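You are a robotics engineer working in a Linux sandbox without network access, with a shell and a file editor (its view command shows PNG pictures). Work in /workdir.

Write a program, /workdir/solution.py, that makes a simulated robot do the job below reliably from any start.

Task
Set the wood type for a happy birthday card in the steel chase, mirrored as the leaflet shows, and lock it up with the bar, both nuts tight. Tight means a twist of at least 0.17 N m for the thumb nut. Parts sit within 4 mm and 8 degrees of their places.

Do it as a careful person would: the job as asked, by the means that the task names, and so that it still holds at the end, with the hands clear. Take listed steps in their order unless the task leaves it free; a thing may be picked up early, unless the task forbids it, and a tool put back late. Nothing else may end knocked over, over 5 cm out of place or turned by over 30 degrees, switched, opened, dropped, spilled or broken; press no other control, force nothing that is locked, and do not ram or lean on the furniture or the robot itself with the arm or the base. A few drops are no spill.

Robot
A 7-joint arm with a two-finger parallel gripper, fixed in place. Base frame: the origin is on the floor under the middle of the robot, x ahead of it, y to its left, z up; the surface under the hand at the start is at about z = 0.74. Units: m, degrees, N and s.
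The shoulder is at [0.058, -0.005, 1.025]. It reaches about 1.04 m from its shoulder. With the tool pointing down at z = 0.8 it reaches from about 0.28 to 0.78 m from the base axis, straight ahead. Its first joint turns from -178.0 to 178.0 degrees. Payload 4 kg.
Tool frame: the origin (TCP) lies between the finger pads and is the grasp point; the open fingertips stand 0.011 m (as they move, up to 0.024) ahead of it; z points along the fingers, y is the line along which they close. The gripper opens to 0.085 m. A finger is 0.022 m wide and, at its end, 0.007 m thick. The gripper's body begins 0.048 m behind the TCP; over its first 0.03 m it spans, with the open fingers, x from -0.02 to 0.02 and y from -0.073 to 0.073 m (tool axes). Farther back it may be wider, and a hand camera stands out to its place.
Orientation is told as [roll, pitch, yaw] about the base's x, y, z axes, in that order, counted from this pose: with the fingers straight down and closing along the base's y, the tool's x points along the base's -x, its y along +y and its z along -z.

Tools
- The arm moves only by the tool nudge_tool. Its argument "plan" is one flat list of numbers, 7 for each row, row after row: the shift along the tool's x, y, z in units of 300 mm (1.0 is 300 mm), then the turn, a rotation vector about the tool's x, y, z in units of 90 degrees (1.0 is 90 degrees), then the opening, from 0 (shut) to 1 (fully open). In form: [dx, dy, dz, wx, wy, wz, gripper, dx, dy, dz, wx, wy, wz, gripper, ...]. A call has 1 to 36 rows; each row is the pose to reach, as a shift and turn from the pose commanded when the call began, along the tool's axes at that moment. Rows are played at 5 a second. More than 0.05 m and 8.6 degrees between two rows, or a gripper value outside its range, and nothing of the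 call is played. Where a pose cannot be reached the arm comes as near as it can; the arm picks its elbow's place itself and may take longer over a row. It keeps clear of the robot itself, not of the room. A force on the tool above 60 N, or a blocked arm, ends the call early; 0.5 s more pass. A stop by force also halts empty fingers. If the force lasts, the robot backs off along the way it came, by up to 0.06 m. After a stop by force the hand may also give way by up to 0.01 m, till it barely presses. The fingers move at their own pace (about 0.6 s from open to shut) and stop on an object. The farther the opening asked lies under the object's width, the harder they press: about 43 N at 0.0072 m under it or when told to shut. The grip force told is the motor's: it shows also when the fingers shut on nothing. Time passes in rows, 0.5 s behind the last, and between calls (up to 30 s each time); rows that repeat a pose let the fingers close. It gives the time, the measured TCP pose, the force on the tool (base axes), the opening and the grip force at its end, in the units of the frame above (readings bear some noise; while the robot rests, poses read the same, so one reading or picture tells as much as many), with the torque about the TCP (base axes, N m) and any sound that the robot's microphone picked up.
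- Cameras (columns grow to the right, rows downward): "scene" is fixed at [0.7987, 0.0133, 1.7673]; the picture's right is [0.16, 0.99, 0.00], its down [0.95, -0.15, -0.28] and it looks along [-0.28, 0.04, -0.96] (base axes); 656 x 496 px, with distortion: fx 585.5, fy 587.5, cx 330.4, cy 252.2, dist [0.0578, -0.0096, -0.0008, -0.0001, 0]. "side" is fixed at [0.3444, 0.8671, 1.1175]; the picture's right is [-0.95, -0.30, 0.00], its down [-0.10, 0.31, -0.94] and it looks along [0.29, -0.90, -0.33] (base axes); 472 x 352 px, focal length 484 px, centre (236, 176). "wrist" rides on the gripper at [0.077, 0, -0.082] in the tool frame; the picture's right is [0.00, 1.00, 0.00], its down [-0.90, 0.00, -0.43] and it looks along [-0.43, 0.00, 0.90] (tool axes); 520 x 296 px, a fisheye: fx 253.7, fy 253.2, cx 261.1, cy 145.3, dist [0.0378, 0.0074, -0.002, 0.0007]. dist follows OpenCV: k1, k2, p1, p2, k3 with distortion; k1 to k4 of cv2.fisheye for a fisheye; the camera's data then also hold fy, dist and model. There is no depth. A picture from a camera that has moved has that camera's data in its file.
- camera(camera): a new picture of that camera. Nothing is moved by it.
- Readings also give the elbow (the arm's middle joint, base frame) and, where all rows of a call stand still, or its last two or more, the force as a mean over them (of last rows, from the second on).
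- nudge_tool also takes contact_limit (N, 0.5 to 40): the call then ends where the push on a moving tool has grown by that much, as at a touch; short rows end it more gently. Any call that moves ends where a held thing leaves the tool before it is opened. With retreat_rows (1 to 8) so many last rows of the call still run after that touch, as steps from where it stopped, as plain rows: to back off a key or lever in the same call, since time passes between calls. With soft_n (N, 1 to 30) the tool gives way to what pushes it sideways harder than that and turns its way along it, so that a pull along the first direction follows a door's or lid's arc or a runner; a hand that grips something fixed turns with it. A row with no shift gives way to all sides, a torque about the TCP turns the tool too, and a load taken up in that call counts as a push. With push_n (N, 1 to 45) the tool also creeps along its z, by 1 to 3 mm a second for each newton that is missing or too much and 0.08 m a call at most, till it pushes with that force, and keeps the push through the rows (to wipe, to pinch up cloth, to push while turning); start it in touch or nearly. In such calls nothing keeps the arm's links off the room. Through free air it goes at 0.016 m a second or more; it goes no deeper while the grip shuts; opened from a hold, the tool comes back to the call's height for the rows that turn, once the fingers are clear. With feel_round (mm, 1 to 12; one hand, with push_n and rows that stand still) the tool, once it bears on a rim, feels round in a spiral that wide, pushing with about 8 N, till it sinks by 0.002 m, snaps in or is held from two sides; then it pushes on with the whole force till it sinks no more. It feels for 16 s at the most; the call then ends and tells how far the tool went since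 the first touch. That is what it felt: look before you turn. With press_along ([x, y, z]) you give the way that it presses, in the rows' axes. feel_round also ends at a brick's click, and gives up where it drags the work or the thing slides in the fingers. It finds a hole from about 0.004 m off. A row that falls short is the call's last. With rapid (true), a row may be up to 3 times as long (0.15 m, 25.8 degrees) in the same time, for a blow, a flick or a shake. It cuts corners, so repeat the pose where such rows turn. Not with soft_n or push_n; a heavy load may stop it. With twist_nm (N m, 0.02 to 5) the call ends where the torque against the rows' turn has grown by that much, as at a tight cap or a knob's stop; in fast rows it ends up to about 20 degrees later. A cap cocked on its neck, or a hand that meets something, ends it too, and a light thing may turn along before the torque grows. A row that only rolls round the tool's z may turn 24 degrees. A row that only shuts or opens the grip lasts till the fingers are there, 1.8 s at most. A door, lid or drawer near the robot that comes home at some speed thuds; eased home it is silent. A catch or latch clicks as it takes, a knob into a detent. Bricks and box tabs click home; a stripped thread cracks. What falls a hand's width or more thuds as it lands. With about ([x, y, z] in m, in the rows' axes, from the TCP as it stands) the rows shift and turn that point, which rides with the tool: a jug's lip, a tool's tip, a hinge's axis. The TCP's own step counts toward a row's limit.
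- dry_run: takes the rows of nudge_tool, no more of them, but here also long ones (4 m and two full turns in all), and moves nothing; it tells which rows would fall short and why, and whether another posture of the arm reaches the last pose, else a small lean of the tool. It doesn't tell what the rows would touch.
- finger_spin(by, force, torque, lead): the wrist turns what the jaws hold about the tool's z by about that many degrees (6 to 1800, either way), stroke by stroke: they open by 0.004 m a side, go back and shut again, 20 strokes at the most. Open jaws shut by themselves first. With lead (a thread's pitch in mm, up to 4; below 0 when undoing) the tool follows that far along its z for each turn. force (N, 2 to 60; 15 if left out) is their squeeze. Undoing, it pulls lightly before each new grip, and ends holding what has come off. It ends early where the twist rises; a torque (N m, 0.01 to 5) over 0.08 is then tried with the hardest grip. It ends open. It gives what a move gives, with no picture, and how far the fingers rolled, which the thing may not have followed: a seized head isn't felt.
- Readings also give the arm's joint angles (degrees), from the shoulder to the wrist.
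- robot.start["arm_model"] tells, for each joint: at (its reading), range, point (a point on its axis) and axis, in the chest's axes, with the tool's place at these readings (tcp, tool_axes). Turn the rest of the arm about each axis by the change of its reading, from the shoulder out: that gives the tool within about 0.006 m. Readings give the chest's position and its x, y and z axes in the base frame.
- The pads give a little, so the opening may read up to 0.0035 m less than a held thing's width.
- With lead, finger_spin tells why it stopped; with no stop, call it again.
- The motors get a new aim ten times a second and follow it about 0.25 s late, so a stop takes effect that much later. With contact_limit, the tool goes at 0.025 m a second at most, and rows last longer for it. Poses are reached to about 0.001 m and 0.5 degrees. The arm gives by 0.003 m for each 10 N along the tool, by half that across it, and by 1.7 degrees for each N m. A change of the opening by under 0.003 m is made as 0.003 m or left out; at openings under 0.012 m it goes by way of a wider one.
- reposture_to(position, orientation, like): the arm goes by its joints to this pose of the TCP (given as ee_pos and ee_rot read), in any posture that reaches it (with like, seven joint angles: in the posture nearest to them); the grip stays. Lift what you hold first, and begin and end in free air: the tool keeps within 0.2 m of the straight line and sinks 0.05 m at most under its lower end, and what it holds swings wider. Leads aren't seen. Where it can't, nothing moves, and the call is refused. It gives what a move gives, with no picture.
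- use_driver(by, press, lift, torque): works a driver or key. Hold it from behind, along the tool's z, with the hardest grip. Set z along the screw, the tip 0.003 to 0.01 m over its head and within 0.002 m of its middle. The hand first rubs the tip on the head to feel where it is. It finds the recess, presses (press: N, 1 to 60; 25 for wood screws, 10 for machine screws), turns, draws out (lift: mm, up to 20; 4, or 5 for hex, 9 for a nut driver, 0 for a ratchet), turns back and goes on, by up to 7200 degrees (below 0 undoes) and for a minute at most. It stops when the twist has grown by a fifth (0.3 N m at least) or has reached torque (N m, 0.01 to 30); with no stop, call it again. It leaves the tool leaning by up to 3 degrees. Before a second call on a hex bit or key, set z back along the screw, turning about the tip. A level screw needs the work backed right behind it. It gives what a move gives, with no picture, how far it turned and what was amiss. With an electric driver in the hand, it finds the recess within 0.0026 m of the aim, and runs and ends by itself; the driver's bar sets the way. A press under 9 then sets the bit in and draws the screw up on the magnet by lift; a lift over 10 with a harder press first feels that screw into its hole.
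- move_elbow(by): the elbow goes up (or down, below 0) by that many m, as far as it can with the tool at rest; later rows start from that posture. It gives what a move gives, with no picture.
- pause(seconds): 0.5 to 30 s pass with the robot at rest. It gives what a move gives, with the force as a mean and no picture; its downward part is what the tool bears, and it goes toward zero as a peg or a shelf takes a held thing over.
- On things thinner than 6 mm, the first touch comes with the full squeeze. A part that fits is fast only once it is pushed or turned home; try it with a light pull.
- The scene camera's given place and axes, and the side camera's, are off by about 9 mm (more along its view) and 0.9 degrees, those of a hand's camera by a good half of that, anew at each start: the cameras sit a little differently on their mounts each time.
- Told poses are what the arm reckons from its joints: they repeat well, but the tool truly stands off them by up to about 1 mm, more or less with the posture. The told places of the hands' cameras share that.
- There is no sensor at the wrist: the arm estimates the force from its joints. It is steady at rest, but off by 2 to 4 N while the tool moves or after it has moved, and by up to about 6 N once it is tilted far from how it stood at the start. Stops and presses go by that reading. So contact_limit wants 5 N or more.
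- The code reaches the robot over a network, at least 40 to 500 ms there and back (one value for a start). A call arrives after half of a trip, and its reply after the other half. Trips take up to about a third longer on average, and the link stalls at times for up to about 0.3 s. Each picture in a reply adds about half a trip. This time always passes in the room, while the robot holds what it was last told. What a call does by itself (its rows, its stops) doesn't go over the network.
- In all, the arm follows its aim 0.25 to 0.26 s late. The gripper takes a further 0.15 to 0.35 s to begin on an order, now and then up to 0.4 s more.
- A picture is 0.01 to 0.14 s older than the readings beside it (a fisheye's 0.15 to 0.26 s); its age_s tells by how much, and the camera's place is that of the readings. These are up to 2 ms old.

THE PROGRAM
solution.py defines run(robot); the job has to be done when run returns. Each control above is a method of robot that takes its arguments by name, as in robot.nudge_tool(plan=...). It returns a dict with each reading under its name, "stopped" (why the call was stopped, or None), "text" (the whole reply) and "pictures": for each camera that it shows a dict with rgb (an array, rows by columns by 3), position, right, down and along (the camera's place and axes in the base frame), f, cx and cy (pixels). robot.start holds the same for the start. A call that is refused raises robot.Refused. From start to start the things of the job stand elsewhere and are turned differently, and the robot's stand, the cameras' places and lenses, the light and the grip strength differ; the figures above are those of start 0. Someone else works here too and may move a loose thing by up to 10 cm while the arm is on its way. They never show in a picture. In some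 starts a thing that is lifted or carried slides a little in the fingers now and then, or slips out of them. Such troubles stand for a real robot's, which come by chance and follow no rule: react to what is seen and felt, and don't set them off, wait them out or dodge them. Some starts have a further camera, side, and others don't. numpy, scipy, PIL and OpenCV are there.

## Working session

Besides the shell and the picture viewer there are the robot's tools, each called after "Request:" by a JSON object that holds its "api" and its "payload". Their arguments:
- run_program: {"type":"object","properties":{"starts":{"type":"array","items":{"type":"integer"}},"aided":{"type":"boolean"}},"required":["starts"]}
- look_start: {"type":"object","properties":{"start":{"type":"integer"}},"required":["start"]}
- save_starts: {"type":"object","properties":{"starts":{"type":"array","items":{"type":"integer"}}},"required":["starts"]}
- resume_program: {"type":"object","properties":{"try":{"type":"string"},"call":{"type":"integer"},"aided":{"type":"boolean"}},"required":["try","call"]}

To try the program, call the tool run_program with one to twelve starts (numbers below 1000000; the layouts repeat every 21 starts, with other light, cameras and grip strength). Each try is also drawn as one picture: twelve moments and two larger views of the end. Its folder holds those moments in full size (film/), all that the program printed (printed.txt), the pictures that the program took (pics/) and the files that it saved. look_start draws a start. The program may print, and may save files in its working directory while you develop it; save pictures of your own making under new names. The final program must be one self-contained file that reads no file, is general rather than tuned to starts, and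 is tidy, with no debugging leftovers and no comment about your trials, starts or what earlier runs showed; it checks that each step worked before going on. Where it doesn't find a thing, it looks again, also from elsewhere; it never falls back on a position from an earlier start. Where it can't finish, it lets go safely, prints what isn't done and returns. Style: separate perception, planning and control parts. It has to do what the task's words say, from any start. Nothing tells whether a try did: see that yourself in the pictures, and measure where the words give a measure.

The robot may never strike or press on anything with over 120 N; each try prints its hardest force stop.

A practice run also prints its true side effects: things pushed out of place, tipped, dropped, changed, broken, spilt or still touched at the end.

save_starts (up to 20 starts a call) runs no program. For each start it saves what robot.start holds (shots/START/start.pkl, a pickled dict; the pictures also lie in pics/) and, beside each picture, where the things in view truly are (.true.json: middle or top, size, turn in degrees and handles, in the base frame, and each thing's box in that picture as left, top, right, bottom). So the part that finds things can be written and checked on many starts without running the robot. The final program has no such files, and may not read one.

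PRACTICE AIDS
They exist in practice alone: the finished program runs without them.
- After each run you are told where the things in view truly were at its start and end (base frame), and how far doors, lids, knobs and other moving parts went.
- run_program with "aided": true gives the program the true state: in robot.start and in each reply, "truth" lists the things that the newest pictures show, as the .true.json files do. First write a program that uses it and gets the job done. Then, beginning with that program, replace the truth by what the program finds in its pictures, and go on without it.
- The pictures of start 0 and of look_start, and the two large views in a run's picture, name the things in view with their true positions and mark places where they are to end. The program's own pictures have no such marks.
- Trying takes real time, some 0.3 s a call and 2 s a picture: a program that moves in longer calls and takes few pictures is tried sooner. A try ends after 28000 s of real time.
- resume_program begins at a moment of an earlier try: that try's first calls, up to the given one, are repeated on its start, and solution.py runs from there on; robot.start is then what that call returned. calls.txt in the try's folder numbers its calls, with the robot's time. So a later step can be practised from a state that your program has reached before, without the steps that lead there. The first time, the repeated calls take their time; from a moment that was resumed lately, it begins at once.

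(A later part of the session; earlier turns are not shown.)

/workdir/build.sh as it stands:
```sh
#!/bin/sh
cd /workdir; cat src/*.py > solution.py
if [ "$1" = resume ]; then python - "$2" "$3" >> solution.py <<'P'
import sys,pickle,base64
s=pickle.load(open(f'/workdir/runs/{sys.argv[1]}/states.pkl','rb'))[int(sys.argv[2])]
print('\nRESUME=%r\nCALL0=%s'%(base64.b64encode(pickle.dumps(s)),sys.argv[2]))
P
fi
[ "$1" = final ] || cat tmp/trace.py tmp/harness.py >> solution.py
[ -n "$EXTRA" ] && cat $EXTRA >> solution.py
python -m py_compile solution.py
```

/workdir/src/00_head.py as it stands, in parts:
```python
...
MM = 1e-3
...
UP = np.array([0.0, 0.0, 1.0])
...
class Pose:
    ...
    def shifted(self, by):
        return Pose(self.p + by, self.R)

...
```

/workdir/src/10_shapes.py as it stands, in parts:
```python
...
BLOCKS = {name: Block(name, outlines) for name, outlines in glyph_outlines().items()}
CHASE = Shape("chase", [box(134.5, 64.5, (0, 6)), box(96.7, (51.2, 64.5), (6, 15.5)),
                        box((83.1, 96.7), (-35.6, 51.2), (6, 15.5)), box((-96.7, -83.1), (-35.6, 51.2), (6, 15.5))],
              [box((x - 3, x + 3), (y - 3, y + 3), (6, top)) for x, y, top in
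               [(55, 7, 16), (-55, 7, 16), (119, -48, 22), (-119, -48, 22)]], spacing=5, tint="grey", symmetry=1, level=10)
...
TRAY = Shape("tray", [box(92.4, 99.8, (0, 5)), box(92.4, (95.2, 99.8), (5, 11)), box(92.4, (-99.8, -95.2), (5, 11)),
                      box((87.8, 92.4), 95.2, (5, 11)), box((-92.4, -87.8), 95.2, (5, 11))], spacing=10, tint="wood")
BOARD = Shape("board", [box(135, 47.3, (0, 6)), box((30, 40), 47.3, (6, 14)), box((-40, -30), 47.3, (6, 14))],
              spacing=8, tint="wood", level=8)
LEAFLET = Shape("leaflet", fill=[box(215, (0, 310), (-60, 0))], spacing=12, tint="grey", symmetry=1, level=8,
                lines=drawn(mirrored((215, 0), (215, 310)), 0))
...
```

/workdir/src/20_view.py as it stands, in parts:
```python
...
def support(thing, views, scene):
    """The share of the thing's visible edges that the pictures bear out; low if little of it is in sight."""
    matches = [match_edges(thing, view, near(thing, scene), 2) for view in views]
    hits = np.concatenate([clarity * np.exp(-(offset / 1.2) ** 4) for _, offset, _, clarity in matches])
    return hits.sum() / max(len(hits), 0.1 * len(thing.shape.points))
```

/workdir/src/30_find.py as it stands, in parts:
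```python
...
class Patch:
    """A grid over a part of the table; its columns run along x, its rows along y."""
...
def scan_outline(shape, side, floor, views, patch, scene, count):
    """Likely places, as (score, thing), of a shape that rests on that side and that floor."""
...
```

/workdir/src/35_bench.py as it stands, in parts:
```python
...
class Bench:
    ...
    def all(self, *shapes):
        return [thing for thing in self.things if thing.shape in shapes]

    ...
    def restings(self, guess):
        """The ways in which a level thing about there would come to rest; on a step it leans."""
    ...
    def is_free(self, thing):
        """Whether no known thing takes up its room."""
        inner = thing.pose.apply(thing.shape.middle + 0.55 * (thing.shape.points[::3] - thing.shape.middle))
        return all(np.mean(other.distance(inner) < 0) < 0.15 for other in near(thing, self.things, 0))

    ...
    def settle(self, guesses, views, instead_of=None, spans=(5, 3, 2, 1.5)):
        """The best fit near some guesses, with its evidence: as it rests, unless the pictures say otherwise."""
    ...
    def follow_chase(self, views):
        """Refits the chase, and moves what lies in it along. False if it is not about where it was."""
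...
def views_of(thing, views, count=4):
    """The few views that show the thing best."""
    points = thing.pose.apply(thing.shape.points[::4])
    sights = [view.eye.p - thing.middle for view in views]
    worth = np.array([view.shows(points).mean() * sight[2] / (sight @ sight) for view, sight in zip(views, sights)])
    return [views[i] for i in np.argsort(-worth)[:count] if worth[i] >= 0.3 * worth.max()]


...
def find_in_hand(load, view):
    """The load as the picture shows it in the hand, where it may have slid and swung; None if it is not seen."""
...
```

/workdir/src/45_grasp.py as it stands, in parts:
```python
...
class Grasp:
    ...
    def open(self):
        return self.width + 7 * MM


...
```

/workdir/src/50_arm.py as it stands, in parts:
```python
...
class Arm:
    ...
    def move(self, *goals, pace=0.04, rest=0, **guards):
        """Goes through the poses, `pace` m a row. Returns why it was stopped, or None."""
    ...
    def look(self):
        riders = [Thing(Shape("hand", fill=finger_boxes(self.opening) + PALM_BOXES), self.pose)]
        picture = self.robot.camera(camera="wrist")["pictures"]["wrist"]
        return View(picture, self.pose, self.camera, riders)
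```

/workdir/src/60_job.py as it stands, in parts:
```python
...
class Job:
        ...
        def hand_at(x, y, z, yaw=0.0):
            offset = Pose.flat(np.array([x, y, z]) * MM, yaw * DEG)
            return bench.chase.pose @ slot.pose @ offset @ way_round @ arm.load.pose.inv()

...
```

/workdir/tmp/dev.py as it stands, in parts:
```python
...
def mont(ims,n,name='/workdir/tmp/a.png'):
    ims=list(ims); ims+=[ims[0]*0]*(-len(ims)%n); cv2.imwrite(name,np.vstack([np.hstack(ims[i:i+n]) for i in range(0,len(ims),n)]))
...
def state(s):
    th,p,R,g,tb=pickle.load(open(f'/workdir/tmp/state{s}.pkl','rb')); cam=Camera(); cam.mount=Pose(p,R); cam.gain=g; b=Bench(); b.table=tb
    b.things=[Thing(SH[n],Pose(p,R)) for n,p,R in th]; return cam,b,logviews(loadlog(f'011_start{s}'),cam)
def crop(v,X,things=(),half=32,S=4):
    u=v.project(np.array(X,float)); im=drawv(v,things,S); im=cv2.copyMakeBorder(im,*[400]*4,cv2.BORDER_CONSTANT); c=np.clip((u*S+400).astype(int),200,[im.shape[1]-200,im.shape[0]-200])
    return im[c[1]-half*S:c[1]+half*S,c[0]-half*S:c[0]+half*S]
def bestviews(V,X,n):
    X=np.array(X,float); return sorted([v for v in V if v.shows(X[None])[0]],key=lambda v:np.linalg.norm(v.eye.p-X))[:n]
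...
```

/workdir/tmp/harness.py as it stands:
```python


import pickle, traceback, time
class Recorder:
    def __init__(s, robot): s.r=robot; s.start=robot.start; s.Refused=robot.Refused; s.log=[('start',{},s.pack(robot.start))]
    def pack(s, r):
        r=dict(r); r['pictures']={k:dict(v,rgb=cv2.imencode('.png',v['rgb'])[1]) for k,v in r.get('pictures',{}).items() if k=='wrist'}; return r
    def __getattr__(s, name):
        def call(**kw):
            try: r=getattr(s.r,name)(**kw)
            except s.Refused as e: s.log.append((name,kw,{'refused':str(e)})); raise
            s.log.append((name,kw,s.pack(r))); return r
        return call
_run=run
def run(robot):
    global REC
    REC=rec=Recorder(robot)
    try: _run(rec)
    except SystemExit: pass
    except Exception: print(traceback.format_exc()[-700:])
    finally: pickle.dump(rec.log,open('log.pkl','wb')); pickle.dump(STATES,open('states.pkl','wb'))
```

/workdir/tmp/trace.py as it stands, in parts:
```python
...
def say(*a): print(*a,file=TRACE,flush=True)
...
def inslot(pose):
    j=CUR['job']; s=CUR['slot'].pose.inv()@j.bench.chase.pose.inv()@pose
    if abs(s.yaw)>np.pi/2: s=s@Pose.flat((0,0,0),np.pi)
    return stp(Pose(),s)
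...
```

```bash
cd /workdir; cat runs/018*/trace.txt
```

```text
== #293 t449 the left nut
   confirm nut True 0.81 moved -0.1 0.4 0.0 -0.0 0.0 0.4 
   #298 picked at 705.6 -67.3 750.5 side 0 slant 4 w 24.0 open 24.4 grasp 0.0 0.0 29.1 tilt 0 j -17.6 62.4 -25.1 54.6 19.8 66.3 86.9
   in hand: ('-0.4 0.0 -0.2 0.1 -2.0 0.0', '0.83')
   chase True 0.85 0.5 -0.2 0.1 0.0 0.0 -0.0
   #302 move STOP stopped in row 9: the force on the tool chang at 0.0 -0.7 6.1 -0.1 -0.3 0.3 F -1.1 -0.8 0.9
touch #302 t465 j7 -20 -0.1 -0.7 35.6 yaw -180 F -0.8 1.1 0.9 M [-0.09, 0.04, -0.01] o 24.4 g 43 stopped in row 9: the force on the tool  []
open #303 t467 j7 -20 -0.1 -0.7 35.6 yaw 180 F -1.0 1.3 0.3 M [-0.07, -0.02, -0.04] o 30.4 g 0  []
     nut -0.0 -0.1 6.9 0.90 tilt 0.6
  ready #305 t471 j7 110 0.2 0.2 32.7 yaw -16 F -0.3 -0.1 0.0 M [0.13, -0.1, -0.09] o 30.4 g 0  []
  shut #306 t473 j7 110 0.2 0.1 32.7 yaw -16 F -0.3 0.1 0.1 M [0.13, -0.09, -0.06] o 24.7 g 43  []
stroke0 #308 t478 j7 -95 -0.1 -0.1 31.8 yaw 54 F -6.7 -0.9 -0.1 M [0.08, -0.31, -0.08] o 24.7 g 43  []
  open #309 t481 j7 -95 -0.2 -0.1 31.8 yaw 53 F -1.8 1.6 0.5 M [-0.2, -0.3, -0.05] o 29.6 g 0  []
     nut -0.0 -0.1 4.4 0.81 tilt 0.5
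  ready #312 t489 j7 150 -0.0 0.5 30.7 yaw -15 F -0.1 -0.1 0.1 M [0.1, -0.04, -0.13] o 29.6 g 0  []
  shut #313 t491 j7 150 0.3 0.5 30.9 yaw -16 F 0.0 -1.1 0.6 M [0.1, 0.0, -0.14] o 24.7 g 43  []
stroke1 #315 t497 j7 -90 0.1 -0.4 30.6 yaw 54 F -4.4 -1.9 1.7 M [-0.08, 0.18, -0.1] o 24.4 g 43  []
  open #316 t498 j7 -91 -0.0 -0.4 30.6 yaw 54 F -0.8 -0.3 -0.1 M [0.07, 0.03, -0.13] o 30.4 g 0  []
     nut -0.1 -0.1 4.0 0.80 tilt 0.7
  ready #319 t507 j7 168 0.6 0.8 29.9 yaw -16 F -1.4 0.7 -1.1 M [-0.02, -0.11, -0.11] o 30.4 g 0  []
  shut #320 t508 j7 168 0.5 0.8 30.0 yaw -16 F -1.1 0.9 -0.9 M [-0.03, -0.08, -0.09] o 24.7 g 42  []
stroke2 #322 t514 j7 -89 -0.4 0.0 29.2 yaw 54 F -4.3 -1.8 -0.9 M [0.04, 0.09, -0.03] o 24.4 g 43  []
  open #323 t516 j7 -89 -0.4 1.1 29.3 yaw 54 F -1.0 0.5 -1.5 M [0.05, -0.09, -0.19] o 30.4 g 0  []
     nut -0.1 -0.2 3.3 0.73 tilt 0.6
  ready #326 t525 j7 176 0.6 0.7 29.7 yaw -16 F -1.3 0.9 -0.8 M [-0.25, -0.15, -0.02] o 30.4 g 0  []
  shut #327 t526 j7 176 0.3 0.6 29.7 yaw -16 F -1.1 1.0 -0.6 M [-0.23, -0.14, 0.0] o 24.7 g 43  []
stroke3 #329 t532 j7 -89 -0.4 0.1 29.2 yaw 54 F -5.2 -1.8 1.7 M [-0.06, -0.17, 0.01] o 24.7 g 42  []
  open #330 t534 j7 -89 -0.4 0.1 29.2 yaw 54 F -1.1 0.5 0.2 M [-0.04, -0.18, -0.06] o 29.6 g 0  []
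     nut -0.1 -0.0 2.6 0.73 tilt 0.6
  ready #333 t543 j7 176 -0.1 0.7 29.2 yaw -16 F -1.4 -0.7 0.2 M [0.19, -0.06, -0.15] o 29.6 g 0  []
  shut #334 t544 j7 176 0.3 0.6 29.3 yaw -16 F -1.2 -1.2 0.3 M [0.24, -0.04, -0.15] o 24.4 g 43  []
stroke4 #336 t550 j7 -89 -0.0 -0.1 28.6 yaw 54 F -4.4 -2.0 0.4 M [-0.09, -0.03, -0.04] o 24.4 g 44  []
  open #337 t552 j7 -89 -0.1 -0.1 28.6 yaw 54 F -0.8 0.3 -0.7 M [-0.03, -0.05, -0.04] o 30.4 g 0  []
     nut -0.0 -0.0 1.5 0.75 tilt 0.7
  ready #340 t561 j7 176 0.2 0.7 29.5 yaw -16 F 0.2 0.7 -0.6 M [-0.11, 0.08, -0.12] o 30.4 g 0  []
  shut #341 t563 j7 176 0.2 0.5 29.6 yaw -16 F -0.2 1.1 -0.2 M [-0.19, 0.06, -0.17] o 24.7 g 43  []
  fine #342 t564 j7 163 0.3 0.5 29.5 yaw -26 F 0.5 0.4 -1.2 M [-0.12, 0.15, -0.05] o 24.7 g 42  []
  fine #343 t564 j7 154 0.4 0.4 29.5 yaw -35 F 0.0 2.3 -0.3 M [-0.29, 0.1, -0.15] o 24.7 g 43  []
  fine #344 t566 j7 145 0.4 0.3 29.5 yaw -46 F -2.2 -0.6 -0.5 M [0.02, -0.28, -0.12] o 24.4 g 42  []
  fine #345 t567 j7 138 0.5 0.2 29.5 yaw -56 F -2.4 -1.6 -0.1 M [-0.09, -0.03, -0.05] o 24.4 g 43  []
  fine #346 t568 j7 129 0.5 0.1 29.4 yaw -66 F -1.6 -1.3 -0.4 M [-0.22, 0.04, -0.11] o 24.4 g 42  []
  fine #347 t569 j7 121 0.5 0.0 29.4 yaw -76 F -1.8 -3.0 -1.8 M [-0.05, -0.04, -0.07] o 24.4 g 42  []
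  fine #348 t570 j7 112 0.5 -0.1 29.4 yaw -86 F -1.6 -2.3 -1.1 M [-0.03, 0.05, -0.16] o 24.4 g 42  []
  fine #349 t570 j7 104 0.6 -0.2 29.3 yaw -96 F -2.5 -2.4 -0.3 M [-0.12, -0.09, 0.05] o 24.4 g 42  []
  fine #350 t572 j7 95 0.5 -0.2 29.3 yaw -106 F -1.1 -2.9 -0.1 M [0.06, 0.12, -0.09] o 24.4 g 43  []
  fine #351 t572 j7 87 0.4 -0.3 29.3 yaw -116 F -1.8 -2.1 0.1 M [-0.12, 0.07, 0.03] o 24.4 g 44  []
  fine #352 t573 j7 77 0.4 -0.3 29.2 yaw -126 F -3.8 -1.7 0.8 M [-0.14, -0.06, -0.03] o 24.4 g 43  []
  fine #353 t574 j7 69 0.3 -0.3 29.2 yaw -136 F -5.3 -2.7 0.1 M [0.07, -0.18, -0.1] o 24.4 g 43  []
  fine #354 t575 j7 60 0.3 -0.4 29.2 yaw -146 F -2.4 -1.4 0.5 M [-0.12, 0.04, -0.02] o 24.4 g 43  []
  fine #355 t576 j7 51 0.4 -0.5 29.0 yaw -156 F -2.6 -0.3 -0.4 M [-0.09, -0.01, -0.07] o 24.4 g 43  []
  fine #356 t577 j7 42 0.3 -0.6 29.0 yaw -166 F -3.7 -0.6 -0.3 M [-0.29, 0.09, 0.0] o 24.4 g 43  []
  fine #357 t578 j7 33 0.2 -0.5 29.0 yaw -176 F -2.8 -1.8 0.2 M [0.07, 0.06, -0.1] o 24.4 g 43  []
  fine #358 t579 j7 23 0.2 -0.5 28.9 yaw 174 F -2.5 -2.5 -0.8 M [0.2, 0.06, -0.02] o 24.4 g 43  []
  fine #359 t580 j7 15 0.1 -0.6 28.9 yaw 164 F -4.2 -1.5 0.8 M [-0.01, -0.1, 0.11] o 24.4 g 43  []
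  fine #360 t581 j7 5 0.1 -0.5 28.9 yaw 154 F -3.5 -1.3 -1.1 M [-0.2, -0.02, 0.01] o 24.4 g 43  []
  fine #361 t582 j7 -4 0.1 -0.5 28.9 yaw 144 F -2.9 -1.1 -0.5 M [-0.04, 0.02, -0.1] o 24.4 g 42  []
  fine #362 t583 j7 -14 -0.0 -0.5 28.8 yaw 134 F -4.2 -1.6 -0.3 M [0.04, 0.06, -0.1] o 24.4 g 43  []
  fine #363 t584 j7 -23 -0.0 -0.5 28.8 yaw 124 F -3.8 -1.6 -0.8 M [-0.03, -0.1, -0.08] o 24.4 g 43  []
  fine #364 t585 j7 -33 -0.2 -0.5 29.0 yaw 114 F -4.3 -1.7 0.0 M [0.05, -0.11, -0.08] o 24.4 g 43  []
  fine #365 t586 j7 -42 -0.2 -0.4 28.9 yaw 104 F -4.6 -1.0 0.5 M [-0.02, 0.01, -0.04] o 24.4 g 43  []
  fine #366 t587 j7 -52 -0.2 -0.4 28.9 yaw 94 F -4.5 -0.6 1.0 M [-0.16, -0.19, -0.08] o 24.4 g 43  []
  fine #367 t588 j7 -62 -0.2 -0.3 28.9 yaw 84 F -1.5 -0.4 -0.9 M [-0.18, -0.09, -0.06] o 24.4 g 43  []
  fine #368 t589 j7 -71 -0.2 -0.2 28.9 yaw 74 F -1.8 1.6 -0.3 M [-0.3, -0.11, -0.08] o 24.4 g 43  []
  fine #369 t590 j7 -81 -0.2 -0.1 28.8 yaw 64 F -0.7 0.1 -0.6 M [0.05, -0.09, -0.04] o 24.4 g 43  []
  fine #370 t591 j7 -90 -0.1 -0.1 28.8 yaw 54 F -1.4 -0.2 -0.5 M [0.05, -0.1, -0.11] o 24.4 g 43  []
  open #371 t592 j7 -90 -0.1 0.0 28.8 yaw 54 F -1.5 0.5 -0.5 M [0.01, -0.09, -0.09] o 30.4 g 0  []
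     nut -0.0 -0.0 0.9 0.78 tilt 0.6
  ready #374 t601 j7 165 0.2 1.1 30.4 yaw -16 F -0.6 0.8 -0.8 M [-0.09, -0.04, -0.02] o 30.4 g 0  []
  shut #375 t602 j7 165 -0.1 0.2 29.6 yaw -16 F -2.1 1.0 -1.1 M [0.02, -0.12, -0.02] o 24.7 g 43  []
  fine #376 t603 j7 155 -0.0 0.2 29.6 yaw -26 F -0.7 0.6 -0.8 M [-0.01, -0.01, -0.1] o 24.7 g 43  []
  fine #377 t604 j7 147 -0.0 0.1 29.5 yaw -36 F -1.3 0.7 0.1 M [0.02, -0.1, -0.16] o 24.7 g 43  []
  fine #378 t605 j7 138 0.1 0.1 29.5 yaw -46 F -0.4 0.9 -0.7 M [0.07, 0.11, -0.1] o 24.7 g 43  []
  fine #379 t606 j7 131 0.2 0.1 29.5 yaw -56 F -0.2 0.2 -1.1 M [0.13, 0.11, 0.0] o 24.7 g 43  []
  fine #380 t607 j7 123 0.2 0.0 29.5 yaw -66 F -2.1 1.6 -1.5 M [-0.16, -0.2, -0.01] o 24.7 g 42  []
  fine #381 t608 j7 114 0.2 -0.1 29.4 yaw -76 F 0.9 -0.5 -0.5 M [0.08, 0.25, -0.07] o 24.7 g 42  []
  fine #382 t609 j7 107 0.3 -0.1 29.4 yaw -86 F -1.3 1.1 -0.9 M [-0.02, -0.07, -0.15] o 24.7 g 42  []
  fine #383 t610 j7 98 0.1 -0.2 29.4 yaw -96 F -0.6 -0.4 -0.1 M [0.16, 0.02, 0.01] o 24.7 g 43  []
  fine #384 t611 j7 89 0.1 -0.2 29.4 yaw -106 F -1.6 1.1 -0.4 M [-0.17, -0.1, -0.06] o 24.7 g 43  []
  fine #385 t612 j7 81 0.1 -0.3 29.3 yaw -116 F -1.1 0.7 -0.4 M [0.04, -0.05, -0.02] o 24.7 g 43  []
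  fine #386 t613 j7 73 0.1 -0.3 29.3 yaw -126 F -2.3 1.8 -1.1 M [-0.3, 0.05, -0.01] o 24.7 g 43  []
  fine #387 t614 j7 64 0.1 -0.3 29.3 yaw -136 F -3.8 1.0 1.4 M [-0.05, -0.05, 0.03] o 24.7 g 43  []
  fine #388 t615 j7 55 0.1 -0.3 29.2 yaw -146 F -2.5 2.0 -1.4 M [-0.19, 0.15, -0.1] o 24.7 g 43  []
  fine #389 t616 j7 47 0.1 -0.3 29.2 yaw -156 F -3.9 -0.1 0.0 M [0.05, -0.03, -0.07] o 24.7 g 43  []
  fine #390 t617 j7 38 0.1 -0.3 29.2 yaw -166 F -4.8 0.6 0.6 M [-0.05, 0.01, -0.2] o 24.7 g 43  []
  fine #391 t618 j7 29 0.1 -0.5 29.5 yaw -176 F -4.3 0.9 0.4 M [-0.1, -0.09, -0.07] o 24.7 g 43  []
  fine #392 t619 j7 20 0.1 -0.5 29.4 yaw 174 F -4.1 -0.4 -0.4 M [0.03, -0.07, -0.13] o 24.7 g 43  []
  fine #393 t620 j7 11 0.1 -0.4 29.4 yaw 164 F -4.1 0.2 0.3 M [-0.04, -0.01, -0.07] o 24.7 g 42  []
  fine #394 t621 j7 2 0.1 -0.4 29.4 yaw 154 F -3.9 -0.6 0.1 M [0.14, -0.05, -0.03] o 24.7 g 43  []
  fine #395 t622 j7 -7 -0.0 -0.5 29.3 yaw 144 F -3.2 -0.4 0.7 M [0.1, 0.27, 0.03] o 24.7 g 43  []
  fine #396 t622 j7 -16 0.1 -0.4 29.3 yaw 134 F -4.4 0.1 -0.3 M [0.05, -0.04, -0.09] o 24.7 g 43  []
  fine #397 t623 j7 -26 -0.0 -0.4 29.3 yaw 124 F -5.0 0.7 -0.6 M [-0.12, -0.22, -0.13] o 24.7 g 43  []
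  fine #398 t624 j7 -35 -0.1 -0.4 29.3 yaw 114 F -4.1 0.3 -1.5 M [0.13, -0.21, 0.02] o 24.7 g 43  []
  fine #399 t625 j7 -44 -0.1 -0.3 29.2 yaw 104 F -5.1 1.7 0.3 M [-0.14, -0.2, 0.19] o 24.7 g 43  []
  fine #400 t626 j7 -54 -0.0 -0.3 29.2 yaw 94 F -3.9 1.9 -0.5 M [-0.21, -0.01, -0.06] o 24.7 g 43  []
  fine #401 t628 j7 -63 -0.0 -0.3 29.2 yaw 84 F -1.4 0.9 -1.2 M [-0.21, -0.08, -0.11] o 24.7 g 43  []
  fine #402 t630 j7 -72 -0.0 -0.3 29.2 yaw 74 F -1.6 0.6 -1.2 M [-0.03, -0.13, 0.03] o 24.7 g 43  []
  fine #403 t631 j7 -82 -0.0 -0.3 29.1 yaw 64 F 0.9 -0.4 -3.3 M [0.07, 0.13, -0.1] o 24.7 g 42  []
  fine #404 t632 j7 -92 -0.0 -0.3 29.1 yaw 54 F -1.2 0.3 -3.8 M [0.01, -0.09, -0.17] o 24.7 g 43  []
  open #405 t634 j7 -92 0.2 0.3 29.4 yaw 54 F -0.8 -0.7 0.8 M [0.13, -0.07, -0.03] o 29.6 g 0  []
     nut 0.0 0.1 0.1 0.75 tilt 0.5
  ready #408 t642 j7 161 -0.1 0.2 29.6 yaw -16 F -0.8 0.3 -0.5 M [-0.04, -0.02, -0.17] o 29.6 g 0  []
  shut #409 t644 j7 161 0.1 0.2 29.5 yaw -16 F -0.9 0.0 -0.1 M [-0.04, 0.0, -0.19] o 24.7 g 43  []
  fine #410 t645 j7 152 0.1 0.2 29.4 yaw -26 F -1.6 -0.2 -0.7 M [0.06, -0.14, -0.12] o 24.7 g 43  []
  fine #411 t646 j7 144 0.1 0.1 29.4 yaw -36 F -1.7 -0.1 0.3 M [-0.1, -0.16, -0.08] o 24.7 g 43  []
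  fine #412 t647 j7 137 0.2 0.1 29.4 yaw -46 F 0.2 1.1 -1.0 M [-0.05, 0.06, -0.13] o 24.7 g 43  []
  fine #413 t648 j7 129 0.2 0.1 29.3 yaw -56 F -0.7 -0.8 -1.0 M [0.07, -0.07, 0.01] o 24.7 g 43  []
  fine #414 t649 j7 120 0.2 0.0 29.3 yaw -66 F -1.0 -1.2 -0.7 M [0.29, -0.14, 0.01] o 24.7 g 43  []
  fine #415 t650 j7 113 0.2 0.0 29.3 yaw -76 F -1.0 0.2 -0.6 M [0.07, -0.01, -0.02] o 24.7 g 43  []
  fine #416 t651 j7 105 0.3 0.0 29.3 yaw -86 F 0.1 1.1 0.3 M [0.05, 0.08, 0.0] o 24.7 g 43  []
  fine #417 t652 j7 96 0.3 -0.1 29.2 yaw -96 F -1.3 0.7 -0.9 M [-0.09, -0.07, -0.17] o 24.7 g 43  []
  fine #418 t653 j7 88 0.3 -0.1 29.2 yaw -106 F -0.1 0.8 0.7 M [-0.05, 0.0, -0.18] o 24.7 g 43  []
  fine #419 t654 j7 80 0.3 -0.1 29.2 yaw -116 F -1.3 1.1 0.1 M [0.06, 0.0, -0.19] o 24.7 g 43  []
  fine #420 t654 j7 72 0.3 -0.2 29.2 yaw -126 F 0.0 1.0 -0.3 M [-0.13, 0.03, -0.02] o 24.7 g 42  []
  fine #421 t656 j7 63 0.3 -0.2 29.1 yaw -136 F 0.5 0.6 -1.5 M [-0.03, 0.12, -0.16] o 24.7 g 42  []
  fine #422 t656 j7 54 0.2 -0.2 29.1 yaw -146 F -0.2 -1.0 -0.4 M [0.21, 0.1, 0.23] o 24.7 g 42  []
  fine #423 t657 j7 46 0.2 -0.1 29.1 yaw -156 F -1.0 0.6 -0.3 M [-0.06, 0.08, 0.01] o 24.4 g 43  []
  fine #424 t658 j7 37 0.2 -0.1 29.1 yaw -166 F -0.6 -0.7 1.0 M [0.15, 0.06, 0.15] o 23.9 g 43  []
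  fine #425 t659 j7 29 0.2 0.1 29.1 yaw -175 F -0.1 0.3 -0.4 M [-0.1, 0.13, 0.22] o 24.4 g 42  []
  fine #426 t660 j7 20 0.3 0.4 29.1 yaw 175 F 0.4 0.3 -1.3 M [-0.12, 0.09, 0.47] o 24.7 g 44  []
  fine #427 t661 j7 11 0.5 0.4 29.2 yaw 164 F -1.6 -1.1 -0.3 M [0.02, -0.01, 0.06] o 24.7 g 42  []
  fine #428 t662 j7 2 0.6 0.5 29.3 yaw 154 F -0.9 1.2 0.2 M [-0.12, 0.05, 0.06] o 24.4 g 43  []
  fine #429 t663 j7 -7 0.7 0.4 29.3 yaw 145 F -0.8 0.1 -1.4 M [-0.14, 0.09, 0.23] o 24.7 g 43  []
  fine #430 t664 j7 -16 0.7 0.2 29.3 yaw 134 F -1.3 0.8 -1.5 M [-0.16, -0.07, 0.14] o 24.7 g 43  []
  fine #431 t665 j7 -26 0.7 0.0 29.4 yaw 124 F -1.6 0.9 -1.2 M [-0.12, -0.09, 0.13] o 24.4 g 44  []
  fine #432 t666 j7 -34 0.6 -0.1 29.4 yaw 115 F -1.1 -0.2 0.0 M [-0.21, 0.02, 0.24] o 24.7 g 43  []
  fine #433 t667 j7 -44 0.7 -0.2 29.6 yaw 104 F -0.2 -0.1 -0.2 M [-0.07, 0.07, 0.12] o 24.7 g 43  []
  fine #434 t668 j7 -54 -0.0 -0.2 29.4 yaw 94 F -1.0 0.7 0.0 M [-0.14, 0.0, 0.05] o 24.4 g 43  []
  fine #435 t669 j7 -63 -0.3 -0.1 29.5 yaw 85 F -0.5 -0.2 -1.5 M [0.13, 0.02, 0.36] o 24.7 g 43  []
  fine #436 t670 j7 -73 -0.4 -0.1 29.5 yaw 74 F -1.6 -0.5 -0.5 M [0.13, -0.22, 0.14] o 24.7 g 43  []
  fine #437 t671 j7 -82 0.3 -0.3 29.5 yaw 64 F -2.2 0.3 -1.2 M [0.07, -0.18, 0.04] o 24.4 g 43  []
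  fine #438 t672 j7 -92 -0.3 0.1 29.6 yaw 55 F -1.1 -0.3 -0.9 M [0.1, 0.01, 0.4] o 24.4 g 43  []
  open #439 t673 j7 -92 -0.3 0.1 29.5 yaw 54 F -0.7 0.4 -1.3 M [0.0, 0.06, -0.03] o 30.4 g 0  []
     nut -0.0 -0.0 -0.1 0.75 tilt 0.5
```

```bash
cd /workdir; python - <<'E'
import pickle
log=pickle.load(open('/workdir/runs/018_start0/log.pkl','rb'))
ks=set()
for n,k,r in log:
    for l in r.get('text','').split('\n'): ks.add(l.split(':')[0])
print(ks)
E
cat > tmp/x.py <<'E'
def lower(self,slot,hand_at):
    arm=self.arm
    arm.move(hand_at(0,-3,28),hand_at(0,-3,18.5),pace=0.005)
    for o in [(0,0,0),(1,0,0),(-1,0,0),(0,-1,0),(0,0,.5),(0,0,-.5),(2,0,0),(-2,0,0),(0,-2,0),(0,-1,1),(3,0,0),(0,-3,0),(0,0,0)]:
        arm.move(hand_at(o[0],o[1],18.5,o[2]),pace=0.005,rest=1); say(o,inslot(arm.pose@arm.load.pose))
        arm.move(hand_at(o[0],o[1],6,o[2]),pace=0.002,contact_limit=8)
        arm.move(arm.aim.shifted(UP*(hand_at(0,0,18.5).p[2]-arm.aim.p[2])),pace=0.004,rest=1)
    v=arm.look(); find_in_hand(arm.load,v); self.bench.follow_chase([v])
    raise SystemExit
Job.lower_onto_pins=lower
E
EXTRA=tmp/x.py ./build.sh resume 016_start0 276
```

```text
{'joint angles', 'ee_pos', 'opening', 'stopped in row 9', 'time_s', 'wrist_force', 'moment', 'taken', 'mean force', 'chest position', 'ee_rot', 'chest axes', "joints allow a turn about the tool's z of", 'gripper_force', 'elbow'}
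```

Request:
{"api": "resume_program", "payload": {"try": "016_start0", "call": 276}}

```text
start 0: the program ran to its end; ended at 494 s after 48 calls; force stops 0; side effects: lock bar is still touched; picture: runs/019_start0/film.png
truly, at the start (base frame, m): type chase middle [0.574, 0.042, 0.751], turned -90.0 degrees; daisy block middle [0.65, 0.377, 0.757], turned -87.0 degrees; letter h block middle [0.59, 0.273, 0.757], turned -89.0 degrees; letter a block middle [0.65, 0.325, 0.757], turned -92.0 degrees; letter p block middle [0.579, 0.389, 0.757], turned 142.0 degrees; letter p block middle [0.641, -0.285, 0.757], turned -97.0 degrees; letter y block middle [0.65, 0.273, 0.757], turned -90.0 degrees; daisy block middle [0.648, -0.181, 0.757], turned -94.0 degrees; letter b block middle [0.581, -0.28, 0.757], turned -96.0 degrees; letter i block middle [0.728, 0.275, 0.757], turned 169.0 degrees; letter r block middle [0.588, -0.163, 0.757], turned -151.0 degrees; letter t block middle [0.71, 0.325, 0.757], turned -93.0 degrees; letter h block middle [0.644, -0.233, 0.757], turned -92.0 degrees; letter d block middle [0.59, 0.325, 0.757], turned -91.0 degrees; letter a block middle [0.716, -0.293, 0.757], turned -19.0 degrees; letter y block middle [0.744, -0.117, 0.752], turned -106.0 degrees
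truly, at the end (base frame, m): type chase middle [0.574, 0.042, 0.751], turned -90.0 degrees; daisy block middle [0.607, 0.111, 0.758], turned 90.0 degrees; letter h block middle [0.607, 0.0, 0.758], turned -90.0 degrees; letter a block middle [0.607, 0.022, 0.758], turned -90.0 degrees; letter p block middle [0.607, 0.043, 0.758], turned -90.0 degrees; letter p block middle [0.607, 0.065, 0.758], turned -90.0 degrees; letter y block middle [0.607, 0.086, 0.758], turned -90.0 degrees; daisy block middle [0.607, -0.025, 0.758], turned 90.0 degrees; letter b block middle [0.555, -0.029, 0.758], turned -90.0 degrees; letter i block middle [0.555, -0.01, 0.758], turned -90.0 degrees; letter r block middle [0.555, 0.007, 0.758], turned -90.0 degrees; letter t block middle [0.555, 0.028, 0.758], turned -90.0 degrees; letter h block middle [0.555, 0.05, 0.758], turned -90.0 degrees; letter d block middle [0.555, 0.071, 0.758], turned -90.0 degrees; letter a block middle [0.555, 0.093, 0.758], turned -90.0 degrees; letter y block middle [0.555, 0.114, 0.758], turned -90.0 degrees
```

```bash
cd /workdir; cat runs/019*/trace.txt
```

```text
== #276 t428 the bar
   confirm bar True 0.71 moved 0.0 -0.1 -0.1 -0.0 -0.0 -0.0 
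   #281 picked at 762.6 66.8 764.3 side 0 slant 0 w 38.8 open 40.0 grasp 0.0 2.0 32.5 tilt 0 j 5.3 69.9 -0.1 30.1 0.1 80.2 -2.0
   in hand: ('-0.1 0.1 0.4 0.1 -0.2 0.0', '0.80')
   chase True 0.98 -0.6 -0.3 -0.0 0.0 0.0 0.0
(0, 0, 0) 0.0 0.3 17.9 0.1 -0.1 -0.1
   #286 move  at -0.3 -0.3 5.8 0.1 -0.1 0.0 F -1.4 -1.4 -1.9
(1, 0, 0) 1.3 -0.2 18.3 0.1 -0.1 -0.1
   #289 move  at 0.7 0.2 6.2 0.1 -0.1 -0.1 F -0.0 -0.9 -2.5
(-1, 0, 0) -1.1 0.5 18.9 0.1 -0.1 -0.1
   #292 move  at -0.8 -0.2 5.5 0.1 0.1 -0.1 F -1.0 1.4 -2.5
(0, -1, 0) -0.8 -1.4 18.4 -0.0 0.2 -0.1
   #295 move  at 0.0 -0.1 6.3 0.2 0.2 0.0 F -0.2 2.8 -1.6
(0, 0, 0.5) 0.3 -0.0 18.4 -0.0 0.2 0.5
   #298 move  at 0.3 0.2 6.1 -0.0 0.2 0.4 F -0.0 -0.5 -3.4
(0, 0, -0.5) 0.2 0.4 18.8 -0.1 -0.3 -0.5
   #301 move  at -0.0 0.3 5.8 -0.0 -0.0 -0.2 F 0.2 -0.4 -2.6
(2, 0, 0) 1.8 -0.5 18.1 -0.1 0.1 0.0
   #304 move  at 0.8 -0.4 5.8 -0.1 0.4 -0.1 F -4.7 -0.1 -1.0
(-2, 0, 0) -2.1 0.4 18.5 -0.1 0.1 0.0
   #307 move STOP stopped in row 4: the force on the tool chang at -2.2 0.3 16.6 -0.1 0.1 0.0 F -0.3 -0.6 -3.3
(0, -2, 0) -0.1 -2.4 18.9 0.4 -0.0 0.0
   #310 move STOP stopped in row 5: the force on the tool chang at -0.3 -1.7 16.2 0.4 0.1 0.0 F -1.3 -1.3 -3.5
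(0, -1, 1) 0.0 -1.4 18.4 -0.1 -0.5 0.9
   #313 move STOP stopped in row 6: the force on the tool chang at -0.4 -1.5 13.4 -0.2 0.4 1.0 F -0.5 -1.4 -2.0
(3, 0, 0) 3.4 0.2 19.0 0.3 -0.5 0.0
   #316 move STOP stopped in row 5: the force on the tool chang at 3.4 0.5 15.9 0.2 -0.6 -0.1 F -0.8 -0.7 -2.6
(0, -3, 0) 0.3 -3.0 18.1 -0.2 0.1 -0.1
   #319 move STOP stopped in row 5: the force on the tool chang at 0.3 -3.1 16.2 -0.0 -0.2 -0.1 F -1.3 -1.7 -1.7
(0, 0, 0) -0.6 -0.0 18.5 -0.0 0.1 -0.1
   #322 move  at -0.2 -0.1 5.3 -0.0 0.1 -0.1 F -0.4 -0.7 -1.5
   in hand: ('-0.1 -0.3 -0.5 0.4 -0.2 -0.0', '0.78')
   chase True 0.60 0.3 0.3 -0.0 0.0 0.0 0.0
```

```bash
cd /workdir; python - <<'E'
import pickle
log=pickle.load(open('/workdir/runs/018_start0/log.pkl','rb'))
for n,k,r in log[8:20]:
    print(n,{a:b for a,b in r.items() if 'allow' in a or a=='taken'}, r.get('joint angles'), [l for l in r['text'].split('\n') if 'allow' in l])
E
cat > tmp/t.py <<'E'
exec(open('/workdir/tmp/dev.py').read())
ims=[]
for s in (51,53):
    cam,b,V=state(s); close=V[7:]
    T=[t for v in V for t in v.truth if 'letter i' in t['name']][0]; print(T)
    places=np.array([t.pose.p[:2] for t in b.all(CHASE,TRAY,BOARD)]); 
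    for name in 'IH':
      patch=Patch((places.min(0)+places.max(0))/2,np.ptp(places,axis=0)/2+0.17,1.5*MM)
      for side in (1,3,5):
        t0=time.time(); out=[]
        G=scan_outline(BLOCKS[name],side,b.table+3*MM,close,patch,b.all(LEAFLET),40)
        for sc,g in G:
            R=[t for t in b.restings(g) if b.is_free(t)]
            if R and len(out)<5:
                e,t=b.settle(R,views_of(g,close)); out.append('%.2f/%.2f/%.2f d%.0f'%(sc,e,support(t,views_of(t,close),b.things),np.linalg.norm(t.middle-T['centre'])*1e3))
        print(s,name,side,out,'%.1fs'%(time.time()-t0))
    ims+=[crop(v,T['centre'],[],32,4) for v in bestviews(close,T['centre'],6)]
mont(ims,6)
E
python tmp/t.py
```

```text
nudge_tool {"joints allow a turn about the tool's z of": [210.0, -250.0]} [19.9, 41.4, 0.7, 97.8, 0.8, 39.0, -19.7] ["joints allow a turn about the tool's z of: [210.0, -250.0]"]
nudge_tool {"joints allow a turn about the tool's z of": [210.0, -250.0]} [20.0, 41.9, 0.7, 97.9, 0.8, 38.3, -19.8] ["joints allow a turn about the tool's z of: [210.0, -250.0]"]
nudge_tool {"joints allow a turn about the tool's z of": [210.0, -250.0]} [20.2, 41.9, 0.9, 97.9, 0.7, 38.4, -20.2] ["joints allow a turn about the tool's z of: [210.0, -250.0]"]
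camera {'taken': ''} None []
nudge_tool {"joints allow a turn about the tool's z of": [360.0, -80.0]} [-6.0, 51.6, -42.3, 94.9, 42.9, 50.7, 110.0] ["joints allow a turn about the tool's z of: [360.0, -80.0]"]
nudge_tool {"joints allow a turn about the tool's z of": [360.0, -80.0]} [-6.0, 51.6, -42.3, 94.9, 42.9, 50.7, 110.1] ["joints allow a turn about the tool's z of: [360.0, -80.0]"]
nudge_tool {"joints allow a turn about the tool's z of": [230.0, -220.0]} [24.9, 43.3, 9.6, 96.1, -10.2, 41.8, 8.4] ["joints allow a turn about the tool's z of: [230.0, -220.0]"]
nudge_tool {"joints allow a turn about the tool's z of": [80.0, -360.0]} [56.8, 63.0, 70.7, 97.8, -64.4, 69.1, -94.7] ["joints allow a turn about the tool's z of: [80.0, -360.0]"]
nudge_tool {"joints allow a turn about the tool's z of": [80.0, -360.0]} [56.8, 62.9, 70.6, 97.9, -64.3, 68.9, -94.9] ["joints allow a turn about the tool's z of: [80.0, -360.0]"]
camera {'taken': ''} None []
nudge_tool {"joints allow a turn about the tool's z of": [250.0, -200.0]} [41.8, 47.9, 37.8, 96.6, -37.5, 48.9, 51.4] ["joints allow a turn about the tool's z of: [250.0, -200.0]"]
nudge_tool {"joints allow a turn about the tool's z of": [360.0, -80.0]} [21.7, 43.2, 4.6, 96.1, -5.1, 40.6, 150.1] ["joints allow a turn about the tool's z of: [360.0, -80.0]"]
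{'name': 'letter i block', 'centre': [0.774, 0.177, 0.746], 'size': [0.013, 0.034, 0.023], 'yaw': 178.0, 'tilt': 90, 'foot_top_z': [0.74, 0.753]}
51 I 1 ['1.01/0.72/0.72 d3', '0.69/0.20/0.20 d446', '0.60/0.40/0.40 d242', '0.60/0.14/0.31 d423', '0.59/0.60/0.60 d250'] 2.0s
51 I 3 ['0.69/0.04/0.22 d432', '0.64/0.03/0.16 d698', '0.60/0.37/0.37 d397', '0.53/0.07/0.14 d270', '0.50/0.13/0.13 d474'] 1.7s
51 I 5 [] 1.5s
51 H 1 ['0.78/0.56/0.56 d6', '0.72/0.14/0.28 d422', '0.71/0.35/0.35 d446', '0.70/0.22/0.22 d465', '0.66/0.17/0.41 d62'] 2.0s
51 H 3 ['0.66/0.04/0.22 d399', '0.58/0.17/0.14 d700', '0.57/0.35/0.35 d466', '0.53/0.09/0.23 d432', '0.50/0.29/0.29 d320'] 1.8s
51 H 5 [] 1.6s
{'name': 'letter i block', 'centre': [0.642, 0.254, 0.746], 'size': [0.013, 0.034, 0.023], 'yaw': -146.0, 'tilt': 90, 'foot_top_z': [0.74, 0.753]}
53 I 1 ['0.99/0.74/0.74 d2', '0.89/0.53/0.53 d316', '0.71/0.33/0.51 d105', '0.70/0.73/0.71 d514', '0.62/0.43/0.43 d353'] 2.3s
53 I 3 ['0.43/0.31/0.31 d514', '0.42/-0.11/0.27 d316', '0.42/0.27/0.27 d530', '0.42/0.17/0.24 d317', '0.40/0.33/0.33 d227'] 2.1s
53 I 5 [] 1.5s
53 H 1 ['0.91/0.61/0.61 d316', '0.73/0.42/0.42 d508', '0.69/0.14/0.56 d106', '0.69/0.27/0.27 d6', '0.68/0.43/0.43 d371'] 2.3s
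53 H 3 ['0.55/0.19/0.34 d318', '0.50/0.09/0.21 d328', '0.50/0.21/0.21 d511', '0.48/0.35/0.35 d519', '0.42/0.03/0.16 d389'] 2.3s
53 H 5 [] 1.6s/workdir/src/30_find.py:98: RuntimeWarning: invalid value encountered in divide
  kernel[..., 2] = 0.5 * (inside / inside.sum() - around / around.sum())
```

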